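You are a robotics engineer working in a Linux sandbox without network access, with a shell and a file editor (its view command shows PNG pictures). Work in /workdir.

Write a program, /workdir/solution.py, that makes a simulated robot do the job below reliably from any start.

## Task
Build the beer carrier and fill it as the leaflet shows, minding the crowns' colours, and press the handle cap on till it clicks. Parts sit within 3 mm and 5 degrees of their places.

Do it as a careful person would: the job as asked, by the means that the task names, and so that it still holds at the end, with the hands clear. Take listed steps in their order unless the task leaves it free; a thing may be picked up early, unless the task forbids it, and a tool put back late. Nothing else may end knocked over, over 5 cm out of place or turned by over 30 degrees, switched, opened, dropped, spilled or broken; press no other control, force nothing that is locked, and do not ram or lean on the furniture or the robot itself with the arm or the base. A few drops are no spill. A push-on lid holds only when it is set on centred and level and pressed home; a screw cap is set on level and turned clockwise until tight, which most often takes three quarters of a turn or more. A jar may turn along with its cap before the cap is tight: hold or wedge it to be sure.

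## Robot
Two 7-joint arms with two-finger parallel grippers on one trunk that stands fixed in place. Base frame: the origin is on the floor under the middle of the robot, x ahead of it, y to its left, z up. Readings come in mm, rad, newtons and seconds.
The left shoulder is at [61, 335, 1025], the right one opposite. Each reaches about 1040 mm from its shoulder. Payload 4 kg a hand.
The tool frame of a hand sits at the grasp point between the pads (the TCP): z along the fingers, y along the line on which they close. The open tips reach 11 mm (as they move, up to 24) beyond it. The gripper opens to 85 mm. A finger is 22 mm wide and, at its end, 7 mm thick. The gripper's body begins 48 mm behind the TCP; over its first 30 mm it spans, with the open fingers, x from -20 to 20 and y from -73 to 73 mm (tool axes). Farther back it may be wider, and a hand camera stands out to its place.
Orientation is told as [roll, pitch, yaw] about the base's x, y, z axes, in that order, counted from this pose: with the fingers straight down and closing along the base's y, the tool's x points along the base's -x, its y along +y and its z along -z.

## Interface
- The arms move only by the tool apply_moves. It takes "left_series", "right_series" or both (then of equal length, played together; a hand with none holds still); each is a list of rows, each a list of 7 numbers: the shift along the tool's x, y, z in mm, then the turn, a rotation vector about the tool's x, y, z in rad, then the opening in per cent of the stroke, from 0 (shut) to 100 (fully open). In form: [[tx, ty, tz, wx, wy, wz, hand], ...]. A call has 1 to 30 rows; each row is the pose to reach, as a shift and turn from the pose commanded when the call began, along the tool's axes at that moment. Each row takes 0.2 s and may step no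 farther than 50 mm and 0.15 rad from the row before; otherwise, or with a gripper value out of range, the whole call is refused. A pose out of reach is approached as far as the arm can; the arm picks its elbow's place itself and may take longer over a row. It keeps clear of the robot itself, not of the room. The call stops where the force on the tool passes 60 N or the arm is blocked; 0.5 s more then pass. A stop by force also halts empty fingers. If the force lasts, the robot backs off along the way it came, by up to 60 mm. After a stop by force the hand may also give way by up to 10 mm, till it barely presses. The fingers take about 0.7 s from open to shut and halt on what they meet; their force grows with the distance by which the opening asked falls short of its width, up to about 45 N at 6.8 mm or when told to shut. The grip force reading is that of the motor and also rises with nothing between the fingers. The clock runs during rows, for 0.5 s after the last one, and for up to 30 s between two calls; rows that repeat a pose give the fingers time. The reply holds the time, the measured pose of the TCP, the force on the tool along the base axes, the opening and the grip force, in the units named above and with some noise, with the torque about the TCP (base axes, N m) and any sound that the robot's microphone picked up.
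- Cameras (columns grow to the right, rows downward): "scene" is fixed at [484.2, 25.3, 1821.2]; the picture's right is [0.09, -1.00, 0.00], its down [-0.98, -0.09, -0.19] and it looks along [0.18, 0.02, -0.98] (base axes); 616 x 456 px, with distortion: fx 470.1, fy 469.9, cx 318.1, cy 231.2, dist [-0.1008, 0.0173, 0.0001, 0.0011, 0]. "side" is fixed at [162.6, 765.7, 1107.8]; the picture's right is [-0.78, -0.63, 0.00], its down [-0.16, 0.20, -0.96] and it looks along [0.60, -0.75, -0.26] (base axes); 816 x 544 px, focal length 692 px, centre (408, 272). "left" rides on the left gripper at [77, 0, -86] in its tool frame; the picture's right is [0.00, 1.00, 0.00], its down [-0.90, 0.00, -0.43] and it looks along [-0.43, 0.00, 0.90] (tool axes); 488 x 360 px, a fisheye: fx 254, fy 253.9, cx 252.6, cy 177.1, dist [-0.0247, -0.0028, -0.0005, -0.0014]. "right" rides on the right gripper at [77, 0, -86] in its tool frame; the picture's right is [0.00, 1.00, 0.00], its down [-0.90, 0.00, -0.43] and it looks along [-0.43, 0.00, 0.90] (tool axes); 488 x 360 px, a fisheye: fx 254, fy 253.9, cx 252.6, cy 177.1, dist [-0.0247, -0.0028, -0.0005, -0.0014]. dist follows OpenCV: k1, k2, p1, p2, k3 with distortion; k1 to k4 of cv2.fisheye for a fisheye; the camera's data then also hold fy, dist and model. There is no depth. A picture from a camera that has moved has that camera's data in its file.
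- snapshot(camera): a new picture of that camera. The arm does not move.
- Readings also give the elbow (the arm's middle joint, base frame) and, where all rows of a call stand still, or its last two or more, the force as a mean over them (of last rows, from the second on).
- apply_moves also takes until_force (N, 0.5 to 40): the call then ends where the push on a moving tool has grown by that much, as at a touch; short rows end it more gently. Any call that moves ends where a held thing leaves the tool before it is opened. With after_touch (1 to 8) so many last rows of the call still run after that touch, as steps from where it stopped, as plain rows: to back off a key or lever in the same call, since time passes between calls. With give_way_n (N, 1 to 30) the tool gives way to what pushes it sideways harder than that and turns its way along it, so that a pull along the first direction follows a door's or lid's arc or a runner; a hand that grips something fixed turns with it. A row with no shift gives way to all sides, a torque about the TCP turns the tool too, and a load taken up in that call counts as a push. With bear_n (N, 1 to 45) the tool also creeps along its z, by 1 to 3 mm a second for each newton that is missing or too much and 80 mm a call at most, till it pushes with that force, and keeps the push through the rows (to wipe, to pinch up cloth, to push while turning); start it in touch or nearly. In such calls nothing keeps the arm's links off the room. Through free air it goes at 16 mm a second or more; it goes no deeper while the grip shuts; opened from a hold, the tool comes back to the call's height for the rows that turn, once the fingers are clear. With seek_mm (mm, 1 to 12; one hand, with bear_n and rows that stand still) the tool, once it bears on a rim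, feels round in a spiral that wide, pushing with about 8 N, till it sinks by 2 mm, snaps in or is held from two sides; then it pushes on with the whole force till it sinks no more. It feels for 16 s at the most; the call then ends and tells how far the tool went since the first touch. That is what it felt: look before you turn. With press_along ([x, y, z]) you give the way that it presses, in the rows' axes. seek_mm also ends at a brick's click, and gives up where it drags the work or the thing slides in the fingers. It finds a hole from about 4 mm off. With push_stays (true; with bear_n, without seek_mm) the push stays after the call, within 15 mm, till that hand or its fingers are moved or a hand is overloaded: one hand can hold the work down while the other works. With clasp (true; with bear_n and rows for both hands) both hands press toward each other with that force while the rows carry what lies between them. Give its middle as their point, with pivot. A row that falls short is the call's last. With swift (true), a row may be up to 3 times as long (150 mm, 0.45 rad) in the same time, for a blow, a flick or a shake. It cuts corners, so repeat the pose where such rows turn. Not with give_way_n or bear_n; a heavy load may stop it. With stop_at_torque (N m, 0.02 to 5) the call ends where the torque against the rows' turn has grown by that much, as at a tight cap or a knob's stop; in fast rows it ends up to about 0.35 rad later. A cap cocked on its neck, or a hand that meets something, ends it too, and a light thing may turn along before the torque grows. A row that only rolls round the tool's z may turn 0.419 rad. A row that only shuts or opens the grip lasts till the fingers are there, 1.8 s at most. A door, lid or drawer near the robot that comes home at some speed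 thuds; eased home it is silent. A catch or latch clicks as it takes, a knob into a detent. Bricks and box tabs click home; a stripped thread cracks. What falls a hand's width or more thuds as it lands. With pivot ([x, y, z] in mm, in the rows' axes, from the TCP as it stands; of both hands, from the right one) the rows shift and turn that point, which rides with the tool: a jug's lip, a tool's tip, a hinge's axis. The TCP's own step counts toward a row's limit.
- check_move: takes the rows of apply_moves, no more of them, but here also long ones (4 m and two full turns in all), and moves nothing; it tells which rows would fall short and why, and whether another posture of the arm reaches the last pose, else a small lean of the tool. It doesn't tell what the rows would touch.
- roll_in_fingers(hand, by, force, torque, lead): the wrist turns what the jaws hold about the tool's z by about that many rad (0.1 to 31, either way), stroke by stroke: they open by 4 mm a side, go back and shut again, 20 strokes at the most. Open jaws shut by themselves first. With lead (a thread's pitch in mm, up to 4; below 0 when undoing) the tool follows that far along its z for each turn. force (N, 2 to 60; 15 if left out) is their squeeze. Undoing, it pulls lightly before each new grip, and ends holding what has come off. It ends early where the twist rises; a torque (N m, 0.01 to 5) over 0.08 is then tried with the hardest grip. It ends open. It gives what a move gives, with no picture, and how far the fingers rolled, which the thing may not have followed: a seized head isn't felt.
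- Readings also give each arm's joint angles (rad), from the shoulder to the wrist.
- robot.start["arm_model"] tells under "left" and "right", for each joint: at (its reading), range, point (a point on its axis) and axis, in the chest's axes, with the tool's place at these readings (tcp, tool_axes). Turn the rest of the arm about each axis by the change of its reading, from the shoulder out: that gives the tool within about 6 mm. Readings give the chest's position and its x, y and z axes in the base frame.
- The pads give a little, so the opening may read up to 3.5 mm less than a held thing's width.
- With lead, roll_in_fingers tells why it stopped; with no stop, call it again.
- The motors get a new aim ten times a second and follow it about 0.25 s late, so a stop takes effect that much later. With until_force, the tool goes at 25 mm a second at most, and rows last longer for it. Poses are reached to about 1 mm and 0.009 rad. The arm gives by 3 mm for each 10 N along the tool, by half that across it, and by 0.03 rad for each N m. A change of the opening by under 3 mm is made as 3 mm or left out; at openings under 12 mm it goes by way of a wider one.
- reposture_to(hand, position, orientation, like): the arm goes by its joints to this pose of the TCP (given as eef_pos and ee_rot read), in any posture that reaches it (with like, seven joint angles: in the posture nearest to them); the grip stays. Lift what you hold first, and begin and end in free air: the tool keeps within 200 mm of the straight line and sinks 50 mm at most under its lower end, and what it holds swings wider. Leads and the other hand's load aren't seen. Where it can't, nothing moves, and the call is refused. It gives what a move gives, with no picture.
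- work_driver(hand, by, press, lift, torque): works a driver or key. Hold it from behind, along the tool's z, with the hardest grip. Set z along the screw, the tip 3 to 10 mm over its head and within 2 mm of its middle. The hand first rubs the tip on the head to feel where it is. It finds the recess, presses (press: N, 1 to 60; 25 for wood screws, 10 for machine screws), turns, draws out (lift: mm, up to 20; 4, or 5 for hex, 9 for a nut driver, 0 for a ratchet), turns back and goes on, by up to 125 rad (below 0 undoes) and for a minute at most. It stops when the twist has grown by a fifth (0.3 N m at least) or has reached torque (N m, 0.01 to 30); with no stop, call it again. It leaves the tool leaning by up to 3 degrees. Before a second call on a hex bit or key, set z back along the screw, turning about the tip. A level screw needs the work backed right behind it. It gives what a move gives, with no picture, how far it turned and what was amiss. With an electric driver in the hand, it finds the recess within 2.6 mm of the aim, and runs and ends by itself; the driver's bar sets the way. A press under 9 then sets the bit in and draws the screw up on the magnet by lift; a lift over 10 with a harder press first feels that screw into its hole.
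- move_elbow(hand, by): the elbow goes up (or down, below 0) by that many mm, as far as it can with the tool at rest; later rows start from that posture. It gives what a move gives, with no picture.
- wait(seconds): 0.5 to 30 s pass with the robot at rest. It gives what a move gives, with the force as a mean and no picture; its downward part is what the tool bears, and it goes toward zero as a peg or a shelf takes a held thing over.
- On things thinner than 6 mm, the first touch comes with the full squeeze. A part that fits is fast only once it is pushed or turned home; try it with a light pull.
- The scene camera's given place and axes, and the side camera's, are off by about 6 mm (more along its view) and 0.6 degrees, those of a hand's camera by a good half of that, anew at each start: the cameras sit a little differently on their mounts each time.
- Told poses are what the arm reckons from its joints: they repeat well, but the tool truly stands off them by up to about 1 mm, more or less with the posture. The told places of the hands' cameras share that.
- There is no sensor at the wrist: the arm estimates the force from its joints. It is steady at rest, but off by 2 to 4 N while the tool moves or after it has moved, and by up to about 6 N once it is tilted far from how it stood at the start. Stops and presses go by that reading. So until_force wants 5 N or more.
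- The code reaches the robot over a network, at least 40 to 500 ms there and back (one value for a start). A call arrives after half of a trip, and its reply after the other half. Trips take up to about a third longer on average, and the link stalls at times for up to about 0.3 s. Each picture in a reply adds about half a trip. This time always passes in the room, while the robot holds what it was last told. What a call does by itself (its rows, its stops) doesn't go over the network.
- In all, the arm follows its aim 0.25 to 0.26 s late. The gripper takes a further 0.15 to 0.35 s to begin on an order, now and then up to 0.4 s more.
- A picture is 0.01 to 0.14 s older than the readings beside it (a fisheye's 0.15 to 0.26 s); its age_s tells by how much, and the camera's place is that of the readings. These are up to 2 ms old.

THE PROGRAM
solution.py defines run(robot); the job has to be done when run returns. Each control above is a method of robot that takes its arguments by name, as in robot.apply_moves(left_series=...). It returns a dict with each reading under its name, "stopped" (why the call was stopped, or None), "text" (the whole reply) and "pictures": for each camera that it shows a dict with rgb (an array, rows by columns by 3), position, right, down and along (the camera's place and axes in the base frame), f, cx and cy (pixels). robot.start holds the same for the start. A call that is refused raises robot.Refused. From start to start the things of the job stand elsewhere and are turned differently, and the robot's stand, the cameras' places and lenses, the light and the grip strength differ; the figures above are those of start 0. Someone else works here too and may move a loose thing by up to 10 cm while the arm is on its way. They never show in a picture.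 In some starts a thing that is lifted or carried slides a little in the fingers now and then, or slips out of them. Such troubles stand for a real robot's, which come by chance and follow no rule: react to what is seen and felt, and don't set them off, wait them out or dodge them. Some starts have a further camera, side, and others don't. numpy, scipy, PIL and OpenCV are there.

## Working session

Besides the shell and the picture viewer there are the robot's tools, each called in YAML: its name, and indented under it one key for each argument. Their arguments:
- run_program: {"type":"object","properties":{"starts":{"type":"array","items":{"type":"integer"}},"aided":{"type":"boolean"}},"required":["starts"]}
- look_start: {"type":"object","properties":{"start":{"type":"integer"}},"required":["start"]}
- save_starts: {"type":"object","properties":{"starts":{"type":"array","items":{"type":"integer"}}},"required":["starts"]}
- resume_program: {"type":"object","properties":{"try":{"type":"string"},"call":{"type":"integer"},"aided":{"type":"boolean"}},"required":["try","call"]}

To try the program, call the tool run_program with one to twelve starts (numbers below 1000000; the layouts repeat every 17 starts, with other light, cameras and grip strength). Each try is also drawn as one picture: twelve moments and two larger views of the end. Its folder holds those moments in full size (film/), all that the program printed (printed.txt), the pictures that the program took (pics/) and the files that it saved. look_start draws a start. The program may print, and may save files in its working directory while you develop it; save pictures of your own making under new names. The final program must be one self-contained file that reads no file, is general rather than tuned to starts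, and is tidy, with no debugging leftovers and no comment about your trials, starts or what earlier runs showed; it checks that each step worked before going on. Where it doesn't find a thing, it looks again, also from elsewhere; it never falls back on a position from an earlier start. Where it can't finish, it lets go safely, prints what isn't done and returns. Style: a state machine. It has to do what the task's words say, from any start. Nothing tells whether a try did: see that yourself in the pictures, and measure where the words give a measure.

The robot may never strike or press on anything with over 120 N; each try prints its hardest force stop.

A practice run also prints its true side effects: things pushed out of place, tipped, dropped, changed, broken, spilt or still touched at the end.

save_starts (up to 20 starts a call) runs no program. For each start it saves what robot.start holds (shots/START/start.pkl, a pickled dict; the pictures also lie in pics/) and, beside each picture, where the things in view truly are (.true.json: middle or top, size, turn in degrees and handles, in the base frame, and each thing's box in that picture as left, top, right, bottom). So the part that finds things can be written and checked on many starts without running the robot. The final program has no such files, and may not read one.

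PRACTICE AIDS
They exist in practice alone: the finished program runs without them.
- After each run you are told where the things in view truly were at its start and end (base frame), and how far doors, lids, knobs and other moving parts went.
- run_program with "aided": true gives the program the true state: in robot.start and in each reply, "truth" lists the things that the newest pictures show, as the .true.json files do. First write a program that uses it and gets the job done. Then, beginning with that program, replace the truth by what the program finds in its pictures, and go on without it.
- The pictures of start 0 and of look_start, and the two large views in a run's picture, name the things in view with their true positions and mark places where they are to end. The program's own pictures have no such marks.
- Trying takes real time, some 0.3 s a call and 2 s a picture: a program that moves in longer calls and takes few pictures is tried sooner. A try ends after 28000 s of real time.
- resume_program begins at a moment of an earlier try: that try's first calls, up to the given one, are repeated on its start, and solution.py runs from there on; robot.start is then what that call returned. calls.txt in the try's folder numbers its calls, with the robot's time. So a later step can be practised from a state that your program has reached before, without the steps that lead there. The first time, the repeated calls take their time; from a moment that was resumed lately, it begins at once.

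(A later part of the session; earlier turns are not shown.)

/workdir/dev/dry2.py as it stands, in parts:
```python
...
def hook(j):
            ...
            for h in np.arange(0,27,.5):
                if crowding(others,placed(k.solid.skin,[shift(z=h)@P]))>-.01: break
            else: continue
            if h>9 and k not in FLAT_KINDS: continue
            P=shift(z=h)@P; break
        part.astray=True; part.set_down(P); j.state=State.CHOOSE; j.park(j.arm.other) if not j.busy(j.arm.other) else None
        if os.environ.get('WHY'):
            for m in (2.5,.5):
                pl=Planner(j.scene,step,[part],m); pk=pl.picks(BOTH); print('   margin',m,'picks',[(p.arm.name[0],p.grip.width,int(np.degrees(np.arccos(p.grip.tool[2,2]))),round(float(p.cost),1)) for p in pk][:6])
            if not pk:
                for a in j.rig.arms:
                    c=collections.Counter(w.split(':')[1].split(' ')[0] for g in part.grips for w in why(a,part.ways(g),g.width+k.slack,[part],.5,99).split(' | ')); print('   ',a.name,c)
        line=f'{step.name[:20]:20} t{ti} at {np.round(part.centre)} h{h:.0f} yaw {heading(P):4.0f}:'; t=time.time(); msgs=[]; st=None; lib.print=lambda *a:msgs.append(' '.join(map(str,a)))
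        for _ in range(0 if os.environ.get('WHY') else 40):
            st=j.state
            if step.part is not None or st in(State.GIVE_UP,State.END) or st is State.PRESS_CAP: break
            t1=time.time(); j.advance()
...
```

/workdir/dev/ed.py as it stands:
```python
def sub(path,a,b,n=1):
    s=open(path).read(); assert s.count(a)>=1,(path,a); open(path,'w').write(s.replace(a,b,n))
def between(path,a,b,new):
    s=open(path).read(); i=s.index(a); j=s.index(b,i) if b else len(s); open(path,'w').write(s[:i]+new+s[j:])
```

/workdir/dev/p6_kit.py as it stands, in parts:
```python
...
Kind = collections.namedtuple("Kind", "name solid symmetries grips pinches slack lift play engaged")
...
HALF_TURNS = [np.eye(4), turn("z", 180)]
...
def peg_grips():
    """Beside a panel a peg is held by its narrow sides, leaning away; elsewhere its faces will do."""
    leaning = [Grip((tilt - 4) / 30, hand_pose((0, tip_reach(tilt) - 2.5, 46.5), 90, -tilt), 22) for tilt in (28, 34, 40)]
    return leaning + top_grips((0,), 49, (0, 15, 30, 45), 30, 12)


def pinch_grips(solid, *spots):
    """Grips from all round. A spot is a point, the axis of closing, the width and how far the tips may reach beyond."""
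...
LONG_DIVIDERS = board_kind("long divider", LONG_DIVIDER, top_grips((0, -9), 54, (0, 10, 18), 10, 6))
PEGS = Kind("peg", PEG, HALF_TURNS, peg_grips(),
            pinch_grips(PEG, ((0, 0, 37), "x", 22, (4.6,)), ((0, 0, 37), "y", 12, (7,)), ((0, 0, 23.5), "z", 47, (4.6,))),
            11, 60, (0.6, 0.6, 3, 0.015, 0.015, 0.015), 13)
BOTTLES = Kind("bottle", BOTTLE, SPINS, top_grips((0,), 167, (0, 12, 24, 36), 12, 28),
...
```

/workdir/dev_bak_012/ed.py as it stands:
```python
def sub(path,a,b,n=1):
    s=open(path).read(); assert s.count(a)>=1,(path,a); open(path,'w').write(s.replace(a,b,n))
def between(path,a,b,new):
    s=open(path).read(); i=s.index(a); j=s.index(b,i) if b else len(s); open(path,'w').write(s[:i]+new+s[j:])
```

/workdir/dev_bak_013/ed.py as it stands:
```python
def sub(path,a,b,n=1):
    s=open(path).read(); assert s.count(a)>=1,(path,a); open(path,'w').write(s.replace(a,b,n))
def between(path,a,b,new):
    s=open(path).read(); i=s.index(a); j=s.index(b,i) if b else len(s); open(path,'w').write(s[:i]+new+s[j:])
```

```bash
cd /workdir/dev; python - <<'E'
from ed import *
K='p6_kit.py'
sub(K,'''PEGS = Kind("peg", PEG, HALF_TURNS, peg_grips(), pinch_grips(PEG, ((0, 0, 37), "x", 22, (4.6,)), ((0, 0, 37), "y", 12, (7,))),
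''','''PEGS = Kind("peg", PEG, HALF_TURNS, peg_grips(),
            pinch_grips(PEG, ((0, 0, 37), "x", 22, (4.6,)), ((0, 0, 37), "y", 12, (7,)), ((0, 0, 23.5), "z", 47, (4.6,))),
''')
sub('dry2.py',"round(p.cost,1)) for p in pk][:14]","round(float(p.cost),1)) for p in pk][:6]")
E
export OMP_NUM_THREADS=1 WHY=1; (timeout 570 python dry2.py 0 1 3 "right peg" "left peg" > /tmp/d1.txt 2>&1 &  timeout 570 python dry2.py 3 2 4 "of the far" > /tmp/d2.txt 2>&1; wait); cat /tmp/d1.txt /tmp/d2.txt | grep -v "margin 2.5" | sed "s/Counter//; s/hand-//g; s/'//g" | cut -c1-170
```

```text
   margin 0.5 picks []
    left ({span: 253, table: 45, end: 20, floor: 18, mat: 8, handle: 6})
    right ({span: 176, table: 94, mat: 40, end: 20, handle: 8, cap: 6, floor: 4, bottle: 2})
FAIL far right peg        t3 at [ 602. -246.  759.] h8 yaw   94: cpu 0 
   margin 0.5 picks []
    left ({span: 222, table: 68, end: 48, floor: 12})
    right ({span: 182, table: 88, end: 50, mat: 12, handle: 10, floor: 8})
FAIL far right peg        t1 at [ 545. -101.  746.] h0 yaw  100: cpu 0 
   margin 0.5 picks []
    left ({span: 236, table: 67, end: 27, floor: 16, peg: 4})
    right ({span: 194, table: 79, end: 37, peg: 14, bottle: 10, cap: 8, handle: 6, floor: 2})
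FAIL far right peg        t1 at [ 623. -106.  746.] h0 yaw -136: cpu 0 
   margin 0.5 picks []
    left ({span: 222, table: 68, end: 46, floor: 8, mat: 6})
    right ({span: 168, table: 93, end: 48, bottle: 14, mat: 12, floor: 8, handle: 7})
FAIL near right peg       t3 at [ 539. -103.  751.] h0 yaw  -58: cpu 0 
   margin 0.5 picks []
    left ({span: 262, table: 50, end: 26, floor: 12})
    right ({span: 197, table: 76, end: 38, mat: 26, bottle: 7, floor: 6})
FAIL near right peg       t1 at [ 601. -122.  754.] h8 yaw   53: cpu 0 
   margin 0.5 picks []
    left ({span: 238, table: 54, end: 32, floor: 16, handle: 10})
    right ({span: 184, table: 81, end: 34, handle: 29, bottle: 12, floor: 6, cap: 4})
FAIL near right peg       t3 at [ 590. -129.  759.] h8 yaw  -70: cpu 0 
   margin 0.5 picks [(l, 12, 90, 2.1), (l, 12, 89, 2.1), (l, 12, 105, 2.5), (l, 12, 104, 2.5), (l, 12, 90, 2.8), (l, 12, 89, 2.8)]
FAIL far left peg         t3 at [734. 181. 751.] h0 yaw -118: cpu 0 
   margin 0.5 picks [(l, 47, 90, 2.8), (l, 47, 89, 2.8)]
FAIL far left peg         t1 at [574. 182. 746.] h0 yaw -122: cpu 0 
   margin 0.5 picks [(r, 22, 140, 2.1), (l, 22, 140, 2.2), (l, 47, 89, 2.8), (l, 47, 90, 2.8), (r, 22, 120, 3.2), (r, 22, 119, 3.2)]
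FAIL far left peg         t1 at [731.  88. 746.] h0 yaw  -61: cpu 0 
   margin 0.5 picks [(l, 47, 89, 3.2), (l, 47, 90, 3.2), (r, 22, 60, 3.3), (r, 22, 59, 3.3), (r, 22, 60, 4.1), (r, 22, 59, 4.1)]
FAIL near left peg        t1 at [772.  50. 746.] h0 yaw  135: cpu 0 
   margin 0.5 picks [(l, 22, 74, 2.8), (l, 22, 75, 2.8), (l, 22, 74, 3.3), (l, 22, 75, 3.3), (l, 22, 59, 3.7), (l, 22, 60, 3.7)]
FAIL near left peg        t1 at [744. 105. 746.] h0 yaw   38: cpu 0 
   margin 0.5 picks []
    left ({span: 176, table: 84, end: 39, cross: 18, side: 12, rack: 10, floor: 9, long: 2})
    right ({span: 266, table: 42, end: 25, floor: 17})
FAIL near left peg        t1 at [628. 195. 754.] h8 yaw  -68: cpu 0 
handle cap                 r part18 grip0 cost 1.8 m2.5 | fetch 2x 6s cpu0.4 carry 2x 5s cpu0.3 len 328 off 0 top 962 inspect 5x 18s cpu0.4
start 0 done 21 of 21 transit 574s cpu 141s calls 409
   margin 0.5 picks []
    left ({span: 700, end: 36, table: 32, handle: 16, mat: 8})
    right ({span: 396, table: 196, bottle: 80, handle: 56, end: 36, mat: 28})
FAIL yellow bottle of the t1 at [ 675. -291.  775.] h8 yaw  -23: cpu 0 
   margin 0.5 picks []
    left ({span: 736, bottle: 28, end: 12, mat: 8, table: 8})
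    right ({span: 564, table: 110, bottle: 90, mat: 20, end: 8})
FAIL yellow bottle of the t1 at [ 724. -269.  775.] h8 yaw   48: cpu 0 
   margin 0.5 picks []
    left ({span: 552, table: 84, end: 67, bottle: 32, handle: 18, cross: 15, side: 15, floor: 5, long: 2, mat: 2})
    right ({span: 409, table: 163, bottle: 110, end: 59, handle: 22, side: 15, mat: 10, cross: 3, floor: 1})
FAIL yellow bottle of the t1 at [ 685. -233.  775.] h8 yaw -135: cpu 0 
   margin 0.5 picks [(r, 55, 105, 1.9), (r, 55, 104, 1.9), (r, 55, 135, 2.4), (r, 55, 135, 2.4), (r, 55, 135, 2.4), (r, 55, 135, 2.4)]
FAIL yellow bottle of the t1 at [ 681. -256.  775.] h8 yaw  -81: cpu 0 
   margin 0.5 picks [(r, 55, 90, 1.8), (r, 55, 89, 1.8), (r, 55, 104, 1.9), (r, 55, 105, 1.9), (r, 55, 120, 2.4), (r, 55, 119, 2.4)]
FAIL black bottle of the  t1 at [ 706. -217.  775.] h8 yaw  -12: cpu 0 
   margin 0.5 picks [(r, 55, 89, 2.7), (r, 55, 90, 2.7), (r, 55, 75, 3.5), (r, 55, 74, 3.5)]
FAIL black bottle of the  t1 at [ 681. -138.  775.] h8 yaw -108: cpu 0 
   margin 0.5 picks []
    left ({span: 604, table: 64, end: 40, bottle: 22, side: 20, cross: 14, long: 12, handle: 12, peg: 4})
    right ({span: 464, table: 114, handle: 50, end: 46, side: 40, bottle: 24, peg: 16, mat: 15, long: 12, cross: 6, cap: 3, floor: 2})
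FAIL black bottle of the  t1 at [717. -99. 767.] h0 yaw  -29: cpu 0 
   margin 0.5 picks [(r, 55, 74, 2.1), (r, 55, 75, 2.1), (r, 55, 59, 2.1), (r, 55, 60, 2.1), (r, 55, 44, 2.5), (r, 55, 45, 2.5)]
FAIL black bottle of the  t1 at [ 719. -154.  775.] h8 yaw  150: cpu 0 
   margin 0.5 picks []
    left ({span: 692, table: 30, end: 28, bottle: 16, mat: 12, floor: 8, side: 4, handle: 2})
    right ({span: 466, table: 166, bottle: 72, mat: 41, end: 28, floor: 8, cap: 5, side: 4, handle: 2})
FAIL red bottle of the fa t1 at [ 739. -233.  775.] h8 yaw  -14: cpu 0 
   margin 0.5 picks [(r, 55, 74, 2.0), (r, 55, 75, 2.0), (r, 55, 89, 2.3), (r, 55, 90, 2.3), (r, 55, 60, 2.3), (r, 55, 59, 2.3)]
FAIL red bottle of the fa t1 at [ 703. -349.  775.] h8 yaw    1: cpu 0 
   margin 0.5 picks [(r, 55, 119, 3.1), (r, 55, 120, 3.1), (r, 55, 45, 4.2), (r, 55, 44, 4.2), (r, 55, 45, 4.3), (r, 55, 44, 4.3)]
FAIL red bottle of the fa t1 at [ 675. -254.  775.] h8 yaw -162: cpu 0 
   margin 0.5 picks [(r, 55, 119, 2.5), (r, 55, 120, 2.5), (r, 55, 104, 2.5), (r, 55, 105, 2.5), (r, 55, 135, 2.7), (r, 55, 135, 2.7)]
FAIL red bottle of the fa t1 at [ 684. -189.  775.] h8 yaw   -1: cpu 0 
handle cap                 r part18 grip0 cost 1.8 m2.5 | fetch 2x 6s cpu0.5 carry 2x 5s cpu0.3 len 321 off 0 top 962 inspect 5x 17s cpu0.4
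start 3 done 21 of 21 transit 620s cpu 262s calls 416
```

```bash
cd /workdir; ls; ls dev; wc -l dev/p*.py; cat solution.py; cat dev/harness.py
```

```text
dev
dev_bak_007
dev_bak_009
dev_bak_011
dev_bak_012
dev_bak_013
pics
runs
shots
solution.py
start0
v
__pycache__
dry.py
dry2.py
ed.py
errs.py
ex.py
ex2.py
ex3.py
fake.py
fc.py
fn.py
fv.py
geo.py
harness.py
kin.py
layouts.pkl
lg.sh
lib.py
lm.py
log.pkl
m1.py
m2.py
m3.py
m4.py
m5.py
m6.py
m7.py
m8.py
mont.py
mounts0.pkl
mounts5.pkl
old
ortho.py
p0_head.py
p1_geometry.py
p2_solids.py
p3_models.py
p4_fitting.py
p5_arms.py
p6_kit.py
p7_scene.py
p8_plans.py
p9_job.py
pfit.py
slides.py
t1.py
t10.py
t11.py
t12.pkl
t12.py
t12b.py
t13.py
t14.py
t15.py
t16.py
t17.py
t18.py
t19.py
t2.py
t20.py
t20c.py
t21.py
t3.py
t4.py
t5.py
t6.py
t7.py
t8.py
t9.py
    15 dev/p0_head.py
   150 dev/p1_geometry.py
   265 dev/p2_solids.py
   104 dev/p3_models.py
   299 dev/p4_fitting.py
   424 dev/p5_arms.py
   196 dev/p6_kit.py
   216 dev/p7_scene.py
    98 dev/p8_plans.py
   609 dev/p9_job.py
    39 dev/pfit.py
  2415 total
import sys; sys.path.insert(0,'/workdir/dev')
import harness
def run(robot): harness.go(robot)
"""Development wrapper: log to a file, checkpoints, overlays."""
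import lib,time,io,traceback,sys,os
from lib import *
LOG=None
def log(*a): print(*a,file=LOG,flush=True)
class Spy:
    def __init__(s,robot,n=0): s.r=robot; s.start=robot.start; s.Refused=robot.Refused; s.n=n; s.last=robot.start; s.truth=None
    job=None
    def compare(s,bases):
        j=s.job; out=[]; own=[]
        for t in s.truths:
            kind=next((k for k in ('floor','end panel','side rail','cross divider','long divider','peg','bottle','cap','handle') if k in t['name']),None)
            mine=[p for p in j.scene.things if p.name==kind]
            if not mine or 'centre' not in t: continue
            miss,p=min(((np.array(t['centre'])-apply(p.pose,p.solid.box.mean(0)),p) for p in mine),key=lambda e:np.linalg.norm(e[0]))
            if np.linalg.norm(miss)>(3.5 if j.scene.calibrated else 12): out.append(f"{t['name']} at {t['centre']} off {np.round(miss)} yaw {t.get('yaw')} tilt {t.get('tilt')}")
            if p in bases: own.append(f'{kind} {np.round(miss,1)}')
        out=sorted(set(out))
        if own: log('  err',' ; '.join(sorted(set(own))))
        if out and out!=s.told: log(f'  TRUTH #{s.n}',' ; '.join(out)[:400])
        s.told=out
    truths=[]
    told=None
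    def __getattr__(s,name):
        def f(**k):
            s.n+=1
            try: r=getattr(s.r,name)(**k)
            except s.Refused as e: log(f'  #{s.n} {name} REFUSED {e}'); raise
            if name=='snapshot':
                t=r.get('truth') or []; s.truths=s.truths+list(t['things'] if isinstance(t,dict) else t); return r
            s.truths=[]
            s.last=r
            for h in [k['hand']] if 'hand' in k else [h for h in('left','right') if h+'_series' in k]:
                ex=f"rows {len(k[h+'_series'])} {np.round(k[h+'_series'][-1][:3],1)}" if name=='apply_moves' else ''
                log(f"  #{s.n} {name[:5]} {h[0]} t{r['time_s']:.0f}",np.round(r[h+'_eef_pos'],1),'F',r[h+'_wrist_force'],'M',r[h+'_moment'],'gap',round(r[h+'_finger_gap'],1),ex,{a:b for a,b in k.items() if np.isscalar(b) and a!='hand'} or '','STOP '+r['stopped'][:90] if r['stopped'] else '')
            for l in r['text'].split('\n'):
                if l.strip() and not l.startswith(('left_','right_','time_s','chest','stopped in row')) and 'allow a turn' not in l: log('     |',l[:200])
            return r
        return f
def table():
    t={k:v for k,v in vars(lib).items() if isinstance(v,(Solid,Kind))}
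    return t
class P(pickle.Pickler):
    def persistent_id(s,o):
        if isinstance(o,Spy): return 'robot'
        if isinstance(o,(Solid,Kind)):
            for k,v in s.t.items():
                if v is o: return k
def dump(o,path):
    with open(path,'wb') as f: p=P(f); p.t=table(); p.dump(o)
def load(path,robot=None):
    class U(pickle.Unpickler):
        def persistent_load(s,k): return robot if k=='robot' else getattr(lib,k)
    with open(path,'rb') as f: return U(f).load()
def slim(views):
    for v in views: v.__dict__.pop('ridges',None)
View.__getstate__=lambda s:{k:(v.astype(np.uint8) if k=='image' else v) for k,v in s.__dict__.items() if k not in('linear','ridges')}
def _set(s,d): s.__dict__.update(d); s.image=s.image.astype(np.float32); s.linear=(s.image/255)**GAMMA
View.__setstate__=_set
Solid.__getstate__=lambda s:{k:v for k,v in s.__dict__.items() if k not in('edges','skin')}
def strip(job):
    job.rig.reading={k:v for k,v in job.rig.reading.items() if k not in('pictures',)}
def fmt(six): return f'[{six[0]:.1f} {six[1]:.1f} {six[2]:.1f} | '+' '.join(f'{np.degrees(a):.1f}' for a in six[3:])+']'
def go(robot,resume=None,until=None):
    global LOG
    LOG=open('log.txt','w'); os.makedirs('ck',exist_ok=True); os.makedirs('fit',exist_ok=True)
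    spy=Spy(robot)
    if resume:
        job=load(f'/workdir/runs/{resume[0]}/ck/{resume[1]:04d}.pkl',spy); spy.n=resume[1]
        old=job.steps; job.steps=leaflet_steps()
        if job.plan: job.plan=job.plan._replace(grip=min(job.plan.part.kind.grips,key=lambda g:np.abs(g.tool-job.plan.grip.tool).sum()))
        for a,b in zip(old,job.steps): b.part=a.part
        if job.plan and job.plan.step in old: job.plan=job.plan._replace(step=job.steps[old.index(job.plan.step)])
        fresh=Job.__new__(Job)
        try:
            robot.start.setdefault('arm_model',pickle.load(open('/workdir/shots/0/start.pkl','rb'))['arm_model'])
            Job.__init__(fresh,spy)
            for o,n in((job,fresh),(job.scene,fresh.scene),(job.rig,fresh.rig),(job.rig.left,fresh.rig.left),(job.rig.right,fresh.rig.right)):
                for k,v in vars(n).items(): vars(o).setdefault(k,v)
        except Exception as e: log('no defaults',e)
    else: job=Job(spy)
    spy.job=job
    follow=Scene.follow; count=[0]
    def spy_follow(sc,views,*bases,**k):
        count[0]+=1; tag=f'{spy.n:04d}_{count[0]}'; strip(job); sc.truth=spy.truths; dump((sc,views,bases,k),f'fit/{tag}.pkl'); before=[b.pose for b in bases]; t=time.process_time()
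        try: return follow(sc,views,*bases,**k)
        finally:
            log(f'  FIT {tag}',' ; '.join(f'{b.name} moved {fmt(offset(p@b.pivot,b.pose@b.pivot))} '+' '.join('%.2f/%d'%agreement([v],b.family,sc.things) for v in views) for b,p in zip(bases,before)),f'cpu {time.process_time()-t:.1f}'); spy.compare(bases)
    Scene.follow=spy_follow
    short=Job.short_of_seat
    def spy_short(s): r=short(s); log('  short',r); return r
    Job.short_of_seat=spy_short
    lib.print=lambda *a:(log('PRINT',*a),print(*a))
    try:
        while job.state is not State.END:
            strip(job); dump(job,f'ck/{spy.n:04d}.pkl') if not os.path.exists(f'ck/{spy.n:04d}.pkl') else None
            if until and until(job): break
            st=job.state; log(f'== {st.value} @{spy.n} t{spy.last["time_s"]:.0f}',job.plan.step.name if job.plan and st is not State.CHOOSE else '')
            job.advance()
            if st is State.CHOOSE and job.state is State.FETCH and job.plan: log('  plan',job.step.name,job.arm.name,'part',job.scene.parts.index(job.part),'grip',[g is job.plan.grip for g in job.part.kind.grips].index(True),f'cost {job.plan.cost:.1f}')
            if st is State.CALIBRATE: log('  mounts',*[fmt(offset(np.eye(4),m)) for m in (a.mount.pose for a in job.rig.arms)],'floor',show(job.scene.floor.pose))
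            if st is State.INSPECT: log('  final',' '.join(f'{s.kind.name[:3]}{np.round((inverse(job.scene.floor.pose)@s.part.pose)[:3,3]-s.seat[:3,3],1)}' for s in job.steps if not s.aside))
            if st is State.CHECK: log('  placed',job.step.name,fmt(offset(job.scene.floor.pose@job.step.seat,job.part.pose)),'floor',show(job.scene.floor.pose))
    except Exception:
        log(traceback.format_exc()); print(traceback.format_exc()[-600:])
    print('done',sum(s.part is not None for s in job.steps),'of',len(job.steps))
    return job
```

```bash
cd /workdir/dev; cat p9_job.py
```

```text
# ----------------------------------------------------------------------------
# The job as a state machine
# ----------------------------------------------------------------------------

MOST_TRIES, MOST_STATES, LEEWAY = 8, 500, 3.2


class State(enum.Enum):
    """Each state is carried out by the job's method of that name, which returns the next state."""

    SURVEY = "survey"
    SET_FLOOR = "set_floor"
    CALIBRATE = "calibrate"
    READ_CROWNS = "read_crowns"
    CHOOSE = "choose"
    FETCH = "fetch"
    MEASURE = "measure"
    CARRY = "carry"
    ALIGN = "align"
    SLIDE_ON = "slide_on"
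    LOWER = "lower"
    THREAD = "thread"
    PRESS_CAP = "press_cap"
    PUSH_CAP = "push_cap"
    RELEASE = "release"
    CHECK = "check"
    REGRIP = "regrip"
    BACK_OUT = "back_out"
    SEARCH = "search"
    RETRIEVE = "retrieve"
    FINISH = "finish"
    INSPECT = "inspect"
    GIVE_UP = "give_up"
    END = "end"


INSERTING = (State.ALIGN, State.SLIDE_ON, State.LOWER, State.THREAD)
CLOSING_UP = (State.PRESS_CAP, State.PUSH_CAP, State.FINISH, State.INSPECT)


class Job:
    def __init__(self, robot):
        self.rig = Rig(robot)
        self.scene = Scene(self.rig)
        self.steps = leaflet_steps()
        self.state, self.tries = State.SURVEY, 0
        self.crowns_read = False
        self.plan = None
        self.pressing = None  # the arm that holds the floor down
        self.lost = None  # the floor, rack or mat that is being searched for
        self.origin = self.grip = None  # where the part in hand was taken from, and how
        self.felt = self.proofs = None  # where the part was let go, and the views of it so far

    def run(self):
        for _ in range(MOST_STATES):
            self.advance()
            if self.state is State.END:
                return
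        self.give_up()

    def advance(self):
        try:
            self.state = getattr(self, self.state.value)()
        except (Trouble, self.rig.robot.Refused, np.linalg.LinAlgError) as trouble:
            self.state = self.note(trouble, self.remedy(trouble))

    def note(self, remark, following):
        print(f"{self.state.value}: {remark}")
        self.tries += 1
        return following if self.tries < MOST_TRIES else State.GIVE_UP

    def remedy(self, trouble):
        """The state that deals with a trouble."""
        thing = trouble.thing if isinstance(trouble, Lost) else None
        if isinstance(trouble, Slipped) and thing is self.part and self.state in INSERTING + (State.PRESS_CAP,):
            return State.RELEASE
        if self.state in CLOSING_UP:
            return State.GIVE_UP
        if thing in self.scene.bases:
            self.lost = thing
            return State.SEARCH
        if thing and thing not in (arm.held for arm in self.rig.arms):
            thing.write_off()
            self.proofs, self.tries = None, 0
        elif self.state in INSERTING:
            return State.BACK_OUT
        elif self.state in (State.SURVEY, State.SET_FLOOR, State.SEARCH, State.MEASURE):
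            return self.state
        return self.resume()

    def resume(self):
        """The state with which the job goes on."""
        if not self.scene.calibrated:
            return State.CALIBRATE
        if not self.crowns_read:
            return State.READ_CROWNS
        if self.scene.missing:
            return State.RETRIEVE
        return State.CHOOSE if self.proofs is None else State.CHECK

    # -- getting about --

    def bring(self, arm, ways, gap=None, spare=(), margin=2.0):
        """Take the arm to the beginning of the best way, the other arm making room if need be."""
        best = next(arm.options(ways, gap, spare, margin), None)
        if best is None:
            raise NoWay(f"the {arm.name} arm can't get there")
        try:
            arm.travel([ways[best[1]]], gap, spare, margin, thorough=False)
            return best[1]
        except NoWay:
            if not self.busy(arm.other) and arm.other.held not in spare:
                self.park(arm.other)
            return arm.travel(ways, gap, spare, margin)

    def busy(self, arm):
        """Whether the arm holds a part in its seat."""
        return any(step.part is arm.held is not None and not step.aside for step in self.steps)

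    def park(self, arm):
        self.stop_pressing(arm)
        slants = [arm.tool] if arm.held else [hand_pose((0, 0, 0), *slant) for slant in ((0, 20), (90, 0), (-90, 0), (180, -10))]
        arm.travel([(cost, [pose((x, arm.side * y, 1100), slant[:3, :3])])
                    for cost, x, y in ((0, 370, 430), (1, 470, 470), (1, 560, 500)) for slant in slants], margin=12)

    def viewpoints(self, target, distance, azimuth, tilt):
        return [(abs(aside) / 25 + abs(slant) / 25 + further / 100,
                 [looking(target, distance + further, azimuth + aside, min(tilt + slant, 85))])
                for aside in (0, -15, 15, -30, 30) for slant in (0, -15, 15) for further in (0, 50, 110)]

    def look(self, arm, target, distance, azimuth, tilt):
        self.stop_pressing(arm)
        self.bring(arm, self.viewpoints(target, distance, azimuth, tilt), margin=12)
        return self.rig.view(arm)

    def press_floor(self, arm):
        """Hold the floor down with the shut fingertips."""
        floor, toward = self.scene.floor, 15 * np.sign(self.step.seat[1, 3])
        self.stop_pressing(arm)
        arm.open_to(0)
        touches = [(abs(tilt - 55) / 30 + abs(azimuth - toward) / 60,
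                    floor.pose @ hand_pose((-10, 0, FLOOR_TOP + tip_reach(90 - tilt)), azimuth, tilt))
                   for tilt in (55, 65, 45) for azimuth in (0, 15, -15, 35, -35)]
        ways = [(cost, [shift(z=25) @ touch, shift(z=3) @ touch]) for cost, touch in touches]
        above = ways[arm.travel(ways, spare=[floor])][1][0]
        self.pressing = arm
        arm.line(shift(z=-19) @ above, until_force=15)
        arm.line(shift(z=-33) @ above, step=2)
        if arm.tool[2, 3] < above[2, 3] - 29:
            raise Lost(floor)

    def stop_pressing(self, arm):
        if self.pressing is arm:
            self.pressing = None
            arm.line(shift(z=30) @ arm.aim)

    # -- finding the kit --

    def overview(self, arm):
        """A picture from well above everything, from another place at each try."""
        self.stop_pressing(arm)
        again = self.tries % 3
        place = (480 - 25 * again, arm.side * (190 + 45 * again), 1045 + 25 * again)
        self.bring(arm, [(0, [hand_pose(place, -8 * again * arm.side, 42)])], margin=10)
        return self.rig.view(arm)

    def survey(self):
        scene = self.scene
        left, right = [self.overview(arm) for arm in self.rig.arms]
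        for view in (left, right):
            view.mount.read_fingers(view)
            view.pose = view.mounted
        for base, views, yaws, corners in (
                (scene.rack, [left], range(-16, 17, 4), ((580, 220), (840, 460))),
                (scene.mat, [right], range(-16, 17, 4), ((580, -400), (840, -160))),
                (scene.floor, [left, right], range(-45, 46, 5), ((560, -100), (820, 160)))):
            if not any(scene.find(view, base, [upright((0, 0, TABLE_Z), yaw) for yaw in yaws], corners) for view in views):
                raise Trouble(f"the {base.name} is not in sight")
        scene.settle([left], [scene.rack])
        scene.settle([right], [scene.mat])
        scene.calibrate([left, right], scene.rack.family + scene.mat.family)
        self.rig.things = [scene.table, scene.leaflet] + scene.things
        return State.SET_FLOOR

    def search(self):
        """Look for the floor, the rack or the mat, which somebody has moved."""
        scene, base = self.scene, self.lost
        middle = base.pose[:2, 3]
        stances = [upright((0, 0, TABLE_Z), heading(base.pose) + yaw) for yaw in range(-45, 46, 5)]
        if not any(scene.find(self.overview(arm), base, stances, (middle - 125, middle + 125)) for arm in self.free_arms(middle[1])):
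            raise Trouble(f"the {base.name} is not in sight")
        self.proofs = self.proofs and []
        astray = offset(self.bench(), scene.floor.pose)
        if not scene.floor.riders and (np.linalg.norm(astray[:2]) > 6 or abs(astray[5]) > 0.06):
            return State.SET_FLOOR
        return self.resume()

    def retrieve(self):
        """Look from three sides for a part that is missing: where it was last, and at later tries to the sides of that."""
        scene, part = self.scene, self.scene.missing[0]
        y = np.clip(apply(part.last_seen, part.solid.centre)[1] + (0, 0, 0, 280, -280, 0, 540, -540)[self.tries], -400, 460)
        arm, views = self.free_arms(y)[0], []
        if not self.busy(arm.other):
            self.park(arm.other)
        arm.open_to(85)
        for azimuth, tilt in ((0, 15), (55, 50), (-55, 50)):
            with contextlib.suppress(NoWay):
                views.append(self.look(arm, (695, y, TABLE_Z + 30), 330, azimuth + 20 * (self.tries % 3 - 1), tilt))
        for base in scene.bases:
            with contextlib.suppress(Lost):
                scene.follow(views, base)
        if len(views) < 2 or not scene.retrieve(views, part, ((TABLE_FRONT, y - 190), (885, y + 190))):
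            raise Trouble(f"the {part.name} is not in sight")
        self.tries = 0
        return self.resume()

    def free_arms(self, y):
        """The arms that hold nothing, the one nearer to a place first."""
        return sorted((arm for arm in self.rig.arms if arm.held is None), key=lambda arm: -arm.side * (y - 20))

    def bench(self):
        """Where both arms reach the carrier best: between rack and mat, level with their near parts."""
        left, right = apply(self.scene.rack.pose, (-100, -135, 0)), apply(self.scene.mat.pose, (-104, 135, 0))
        return shift(right[0], (left[1] + right[1]) / 2 - 5, TABLE_Z)

    def set_floor(self):
        floor, bench = self.scene.floor, self.bench()
        ways = [(grip.cost, [floor.pose @ end @ grip.tool @ shift(z=-55), floor.pose @ end @ grip.tool, bench @ end @ grip.tool,
                             bench @ end @ grip.tool @ shift(z=-55)]) for end in HALF_TURNS for grip in FLOORS.grips]
        for arm in self.rig.arms:
            if arm.held is not None:
                self.park(arm)
        choices = [(cost, index, arm) for arm in self.free_arms(0) for cost, index, _ in first(arm.options(ways, 50, [floor], 3.0))]
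        if not choices:
            raise NoWay("no tenon of the floor can be gripped")
        _, index, arm = min(choices, key=lambda choice: choice[0])
        grip = inverse(floor.pose) @ ways[index][1][1]
        arm.open_to(50)
        self.bring(arm, [ways[index]], spare=[floor])
        self.scene.follow([self.rig.view(arm)], floor)
        self.close_on(arm, floor.pose @ grip, 30)
        arm.line(bench @ grip, step=8, until_force=25)
        floor.put(level(arm.tool @ inverse(grip), bench))
        arm.open_to(50)
        arm.line(arm.aim @ shift(z=-55))
        self.scene.follow([self.rig.view(arm)], floor)
        return self.resume()

    def calibrate(self):
        scene, views = self.scene, []
        middle = apply(scene.floor.pose, (20, 0, FLOOR_TOP))
        for arm, tray in ((self.rig.right, scene.mat), (self.rig.left, scene.rack)):
            arm.open_to(85)
            for target, distance, azimuth, tilt in (
                    (middle, 230, 90 * arm.side, -25), (middle, 250, 50 * arm.side, 35), (middle, 220, 0, 72),
                    (middle, 240, -60 * arm.side, 50), ((middle + 2 * tray.pose[:3, 3]) / 3 + (30, 0, 30), 400, 0, 45)):
                views.append(self.look(arm, target, distance, azimuth, tilt))
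                arm.mount.read_fingers(views[-1])
                before = scene.floor.pose
                scene.follow(views[-1:], scene.floor)
                if len(views) > 1 and np.linalg.norm((scene.floor.pose - before)[:3, 3]) > 12:
                    raise Lost(scene.floor)
                for view in views[:-1]:
                    view.pose = scene.floor.pose @ inverse(before) @ view.pose
                scene.calibrate(views, [scene.floor])
        scene.adopt(views)
        self.tries = 0
        return State.READ_CROWNS

    def read_crowns(self):
        scene, views = self.scene, []
        bottles = [part for part in scene.parts if part.kind is BOTTLES]
        for azimuth, tilt in ((-30, 35), (0, 50), (30, 35), (-70, 20)):
            views.append(self.look(self.rig.right, apply(scene.mat.pose, (64, 0, 170)), 260, azimuth, tilt))
            scene.follow(views[-1:], scene.mat)
            for bottle in bottles:
                bottle.colour = scene.crown_colour(views, bottle)
            if collections.Counter(bottle.colour for bottle in bottles) == {"yellow": 2, "black": 2, "red": 2}:
                self.crowns_read = True
                return State.CHOOSE
        raise Trouble("the crowns' colours are not clear")

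    # -- one part after the other --

    @property
    def arm(self):
        return self.plan.arm

    @property
    def part(self):
        return self.plan.part

    @property
    def step(self):
        return self.plan.step

    def hemmed_in(self, part):
        """Whether the right hand can't take the part with the grip that puts it in."""
        grip = part.kind.grips[0]
        return not any(self.rig.right.options(part.ways(grip), grip.width + part.kind.slack, [part], 2.5))

    def choose(self):
        step = next((step for step in self.steps if step.part is None), None)
        if step is None:
            return State.FINISH
        used, held = [each.part for each in self.steps], [arm.held for arm in self.rig.arms]
        parts = [step.source.part] if step.source else [
            part for part in self.scene.parts if part.kind is step.kind and part.colour == step.colour and part not in used]
        parts = [part for part in parts if part in held] or [part for part in parts if part.astray] or parts
        if step.aside:
            parts = [part for part in parts if self.hemmed_in(part)] or parts
        self.plan = Planner.best(self.scene, step, parts)
        return State.CARRY if self.arm.held is self.part else State.FETCH

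    def close_on(self, arm, grasp, width):
        """Go in round a thing and shut the fingers on it."""
        if not arm.line(grasp @ shift(z=-40), grasp, step=6, until_force=12):
            arm.line(arm.aim @ shift(z=-40))
            raise Trouble("the fingers met something on their way in")
        gap = arm.gap
        arm.open_to(0)
        if abs(arm.gap - width) > 3.5 + width / 30:
            arm.open_to(gap)
            arm.line(arm.aim @ shift(z=-40))
            raise Trouble("the fingers did not shut on what they should")

    def take(self, grasp):
        arm, part = self.arm, self.part
        self.close_on(arm, grasp, self.plan.grip.width)
        slide = offset(arm.tool, grasp) * (1, 0, 1, 0, 1, 0)
        part.rest_on(arm.hand, nudge(slide) @ inverse(self.grip), IN_HAND, self.grip)
        part.pose, arm.held, arm.width = part.expected, part, arm.gap

    def fetch(self):
        """Take the part from where it lies, or from the other hand."""
        arm, part, grip = self.arm, self.part, self.plan.grip
        handed = arm.other.held is part
        self.stop_pressing(arm)
        arm.open_to(grip.width + part.kind.slack)
        part.relabel(part.kind.symmetries[self.bring(arm, part.ways(grip, handed), None, [part], self.plan.margin - 0.5)])
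        if handed:
            part.rest_on(part.anchor, part.seat, HELD_OUT, part.pivot)
        view = self.rig.view(arm)
        self.scene.confirm(view, part)
        self.origin, self.grip = part.pose, grip.tool
        try:
            self.take(view.mounted @ inverse(view.pose) @ part.pose @ grip.tool)
        except Trouble as trouble:
            raise Lost(part, "can't be gripped") if self.tries else trouble
        if handed:
            self.open_up(arm.other, part)
            part.astray = False
        elif not arm.line(shift(z=part.lift(grip)) @ arm.aim, step=8, until_force=30):
            raise Trouble(f"the {part.name} does not come up")
        return State.MEASURE if part.astray else State.CARRY

    def measure(self):
        """See how a part that lay astray has come to sit in the hand, before planning on."""
        self.post_helper(self.close_up())
        self.watch(self.part)
        return State.CHOOSE

    def carry(self):
        ways = self.step.ways(self.scene.floor, self.part.seat)
        index = self.bring(self.arm, ways, margin=self.plan.margin - 1 - min(self.tries, 2))
        self.part.relabel(inverse(self.step.symmetries[index]))
        return State.CHOOSE if isinstance(self.step, Offer) else State.ALIGN

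    def hand_at(self, place):
        """The hand's pose that puts its part at a place in the floor's frame."""
        return self.scene.floor.pose @ place @ inverse(self.part.seat)

    def close_up(self):
        """A vantage on the part alone."""
        return apply(inverse(self.scene.floor.pose), self.part.centre), 170 + np.linalg.norm(self.part.solid.half), 45, 60

    def post_helper(self, vantage=None):
        """Bring the other hand, if it is free, to where it sees the part and its seat; to another side at each try."""
        helper, floor = self.arm.other, self.scene.floor
        if helper.held is None:
            self.stop_pressing(helper)
            helper.open_to(85)
            point, distance, azimuth, tilt = vantage or self.step.vantage or self.close_up()
            azimuth = azimuth * self.arm.side + heading(floor.pose) + (0, -20, 20)[self.tries % 3]
            with contextlib.suppress(NoWay):
                helper.travel(self.viewpoints(apply(floor.pose, point), distance, azimuth, tilt), margin=15)

    def views(self):
        return [self.rig.view(arm) for arm in (self.arm, self.arm.other)]

    def watch(self, *bases):
        """Bring the held part, and what else is given, up to date from both hands' pictures."""
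        self.part.hints = self.part.slips()
        self.scene.follow(self.views(), *bases, trust=0.5 if self.tries or self.part.astray else 1.0)

    def in_sight(self):
        return [self.part] if self.step.aside else [self.scene.floor, self.part]

    def approach(self, place):
        goal = self.hand_at(place)
        if not np.allclose(goal, self.arm.aim, atol=0.002) and not self.arm.line(goal, step=5, until_force=10):
            raise Trouble(f"the {self.part.name} met something on its way")

    def align(self):
        looks = (0,) * bool(self.tries or self.part.astray) + self.step.looks
        for index, place in enumerate(self.step.way[:-1]):
            if index:
                self.approach(place)
            if index in looks:
                if index == looks[0]:
                    self.post_helper()
                elif self.step.kind is PANELS:
                    with contextlib.suppress(NoWay):
                        self.press_floor(self.arm.other)
                self.watch(*self.in_sight())
                self.approach(place)
        if self.step.aside:
            return State.LOWER
        return {"end panel": State.SLIDE_ON, "handle": State.THREAD, "cap": State.PRESS_CAP}.get(self.part.name, State.LOWER)

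    def short_of_seat(self):
        return apply(inverse(self.scene.floor.pose), self.part.pose[:3, 3]) - self.step.seat[:3, 3]

    def touch_down(self, place, step):
        """Lower the part to a place, and further if it has not met anything by then; tells how high it stays."""
        for depth in (3.5, 8, 14, 22):
            went = self.arm.line(self.hand_at(shift(z=-depth) @ place), step=step, until_force=10)
            height = self.short_of_seat()[2]
            if not went or height > 1.5 - depth:
                return height
        raise Trouble(f"the {self.part.name} meets nothing to stand on")

    def slide_on(self):
        arm, seat = self.arm, self.step.seat
        outward = np.sign(seat[1, 3])
        height = self.touch_down(shift(y=42 * outward) @ seat, 1.2)
        self.part.put(shift(z=-height) @ self.part.pose)
        if abs(height) > 2.5:
            raise Trouble("the end panel does not meet the table where it should")
        arm.line(self.hand_at(shift(0, 41 * outward, 0.2) @ seat))
        arm.line(self.hand_at(shift(0, -8 * outward, 0.2) @ seat), step=2.5, until_force=10)
        if self.short_of_seat()[1] * outward > 0:
            raise Trouble("the end panel does not slide home")
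        arm.line(self.hand_at(shift(0, -1.5 * outward, 0.2) @ seat), step=2)
        return State.RELEASE

    def lower(self):
        if self.touch_down(self.step.seat, 2.5) > (30 if self.step.aside else self.step.kind.engaged):
            raise Trouble(f"the {self.part.name} does not go down into its seat")
        if self.step.aside:
            self.arm.line(shift(z=(self.arm.tool - self.arm.aim)[2, 3]) @ self.arm.aim)
        return State.RELEASE

    def thread(self):
        arm, seat = self.arm, self.step.seat
        for out in (42, 0):
            arm.line(self.hand_at(shift(y=out) @ seat), step=4, until_force=9)
            if self.short_of_seat()[1] > out + 2.5:
                raise Trouble("the handle does not go through")
            if out:
                self.post_helper(((0, -80, HANDLE_Z), *self.step.vantage[1:]))
                self.watch(*self.in_sight())
                arm.line(self.hand_at(shift(y=out) @ seat))
        self.step.part, self.tries = self.part, 0
        return State.CHOOSE

    def squeeze(self, home, overtravel):
        """Press towards the handle bit by bit, up to a little beyond the hand's home, till the cap snaps; tells whether it did.

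        The hand on the knob makes up for its own give, and so keeps the handle still."""
        arm, backer, snaps = self.arm, self.arm.other, self.rig.snaps
        inward, held_at = self.scene.floor.pose[:3, 1], backer.tool[:3, 3]
        arm.line(shift(*-3 * inward) @ home, step=1.5, until_force=8)
        for _ in range(30):
            if self.rig.snaps > snaps or abs(arm.force @ inward) > 50 or (arm.tool - home)[:3, 3] @ inward > overtravel:
                break
            give = (backer.tool[:3, 3] - held_at) @ inward
            self.rig.together({arm: shift(*2.5 * inward) @ arm.aim, backer: shift(*-(give + 0.8) * inward) @ backer.aim})
        self.rig.together({each: shift(*((each.tool - each.aim)[:3, 3] @ inward) * inward) @ each.aim for each in self.rig.arms})
        return self.rig.snaps > snaps

    def press_cap(self):
        if self.squeeze(self.hand_at(self.step.seat), 5.5):
            return State.RELEASE
        return self.note("the cap has not clicked", State.PUSH_CAP)

    def push_cap(self):
        """The grip was too weak for the cap: push it home with the shut fingertips."""
        arm, cap = self.arm, self.part
        self.release()
        arm.open_to(0)
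        ways = self.step.ways(self.scene.floor, inverse(hand_pose((0, 0, cap.solid.box[1, 2] + 11 + linkage(0)[0]), 0, 0)))
        *_, home, away = ways[self.bring(arm, ways, spare=[cap], margin=0)][1]
        snapped = self.squeeze(home, 6.0)
        arm.line(away, step=8)
        if not snapped:
            raise Trouble("the cap does not click")
        return State.CHECK

    def open_up(self, arm, part):
        arm.held = None
        arm.open_to(arm.width + part.kind.slack)
        arm.line(arm.aim @ shift(z=-45), step=8)

    def let_go(self, arm, part, seat):
        """Open the hand and draw it back; the part is taken to be at a seat in the floor's frame."""
        part.rest_on(self.scene.floor, seat, FITTED).put(self.scene.floor.pose @ seat)
        self.open_up(arm, part)

    def release(self):
        self.grip, self.felt, self.proofs = self.part.pivot, self.part.pose, []
        self.let_go(self.arm, self.part, self.step.seat)
        return State.CHECK

    def check(self):
        """Measure the part by itself against the carrier; before it counts as amiss, look from a second place."""
        scene, part, step = self.scene, self.part, self.step
        if self.proofs:
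            self.post_helper()
        self.proofs += self.views()
        seat = scene.floor.pose @ step.seat
        if step.aside:
            part.set_down(seat)
        else:
            part.rest_on(None, seat, part.kind.play).put(seat)
        part.hints = [self.felt]
        try:
            scene.follow(self.proofs, *self.in_sight())
        except Lost:
            part.rest_on(None if step.aside else scene.floor, step.seat, FITTED).put(self.felt)
            if len(self.proofs) > 4:
                raise
            return self.note(f"the {step.name} does not show in its place", State.CHECK)
        short = step.shortfall(inverse(scene.floor.pose) @ part.pose)
        if short > LEEWAY:
            following = State.REGRIP if len(self.proofs) > 2 else State.CHECK
            return self.note(f"the {step.name} is {short:.1f} mm short of its seat", following)
        if step.aside:
            part.set_down(level(part.pose, seat))
        elif part.kind is HANDLES:
            return State.REGRIP
        else:
            part.rest_on(scene.floor, step.seat, STANDING if part.kind is BOTTLES else FITTED)
        part.astray = step.aside and seat[2, 2] < 0.5
        step.part, self.proofs, self.tries = part, None, 0
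        return State.CHOOSE

    def regrip(self):
        """Take hold of the part again where it is, to put it in anew."""
        grasp, self.proofs = self.part.pose @ self.grip, []
        self.bring(self.arm, [(0, [grasp @ shift(z=-45), grasp])], spare=[self.part], margin=-3)
        self.take(grasp)
        self.proofs = None
        return State.BACK_OUT

    def back_out(self):
        """Take the part back along its way, to try again."""
        way = [self.hand_at(place) for place in self.step.way]
        gaps = [min(np.linalg.norm((t - self.arm.aim)[:3, 3]) for t in [a] + stations([a, b], 1.0)) for a, b in zip(way, way[1:])]
        self.arm.line(*way[int(np.argmin(gaps))::-1], step=5, until_force=25)
        return State.CARRY

    def finish(self):
        """Let go of the handle, with its knob against the end panel."""
        for arm, step in itertools.product(self.rig.arms, self.steps):
            if arm.held is step.part and not step.aside:
                arm.line(self.scene.floor.pose @ step.seat @ inverse(step.part.seat), step=1.0, until_force=10)
                self.let_go(arm, step.part, step.seat)
        return State.INSPECT

    def inspect(self):
        """Look the carrier over from both sides, and take the hands away."""
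        scene = self.scene
        for arm in self.rig.arms:
            arm.open_to(85)
        views = [self.look(arm, apply(scene.floor.pose, (0, 40 * arm.side, 140)), 330, -28 * arm.side, 62) for arm in self.rig.arms]
        scene.follow(views, scene.floor)
        for step in self.steps:
            share, count = agreement(views, [step.part], scene.things)
            if count > 20 and share < 0.35 and not step.aside:
                print(f"The {step.name} does not show in its place.")
        for arm in self.rig.arms:
            self.park(arm)
        return State.END

    def give_up(self):
        """Set down what the hands hold, take them clear and tell what is not done."""
        for arm, action in itertools.product(self.rig.arms, (self.put_back, self.put_down, self.park)):
            with contextlib.suppress(Trouble, self.rig.robot.Refused):
                action(arm)
        print("Not done:", ", ".join(step.name for step in self.steps if step.part is None and not step.aside) or "the last look")
        return State.END

    def put_back(self, arm):
        """Bring a held part back over the place that it was taken from."""
        if (part := arm.held) and not self.busy(arm):
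            grasps = [self.origin @ symmetry @ inverse(part.seat) for symmetry in part.kind.symmetries]
            self.bring(arm, [(0, [shift(z=part.kind.lift + 20) @ grasp, grasp]) for grasp in grasps], margin=-3)

    def put_down(self, arm):
        """Lower a held part till it rests on something, and let go of it."""
        if part := arm.held:
            if not self.busy(arm):
                arm.line(shift(z=TABLE_Z - part.centre[2]) @ arm.aim, step=4, until_force=8)
            self.let_go(arm, part, inverse(self.scene.floor.pose) @ part.pose)


def run(robot):
    Job(robot).run()
```

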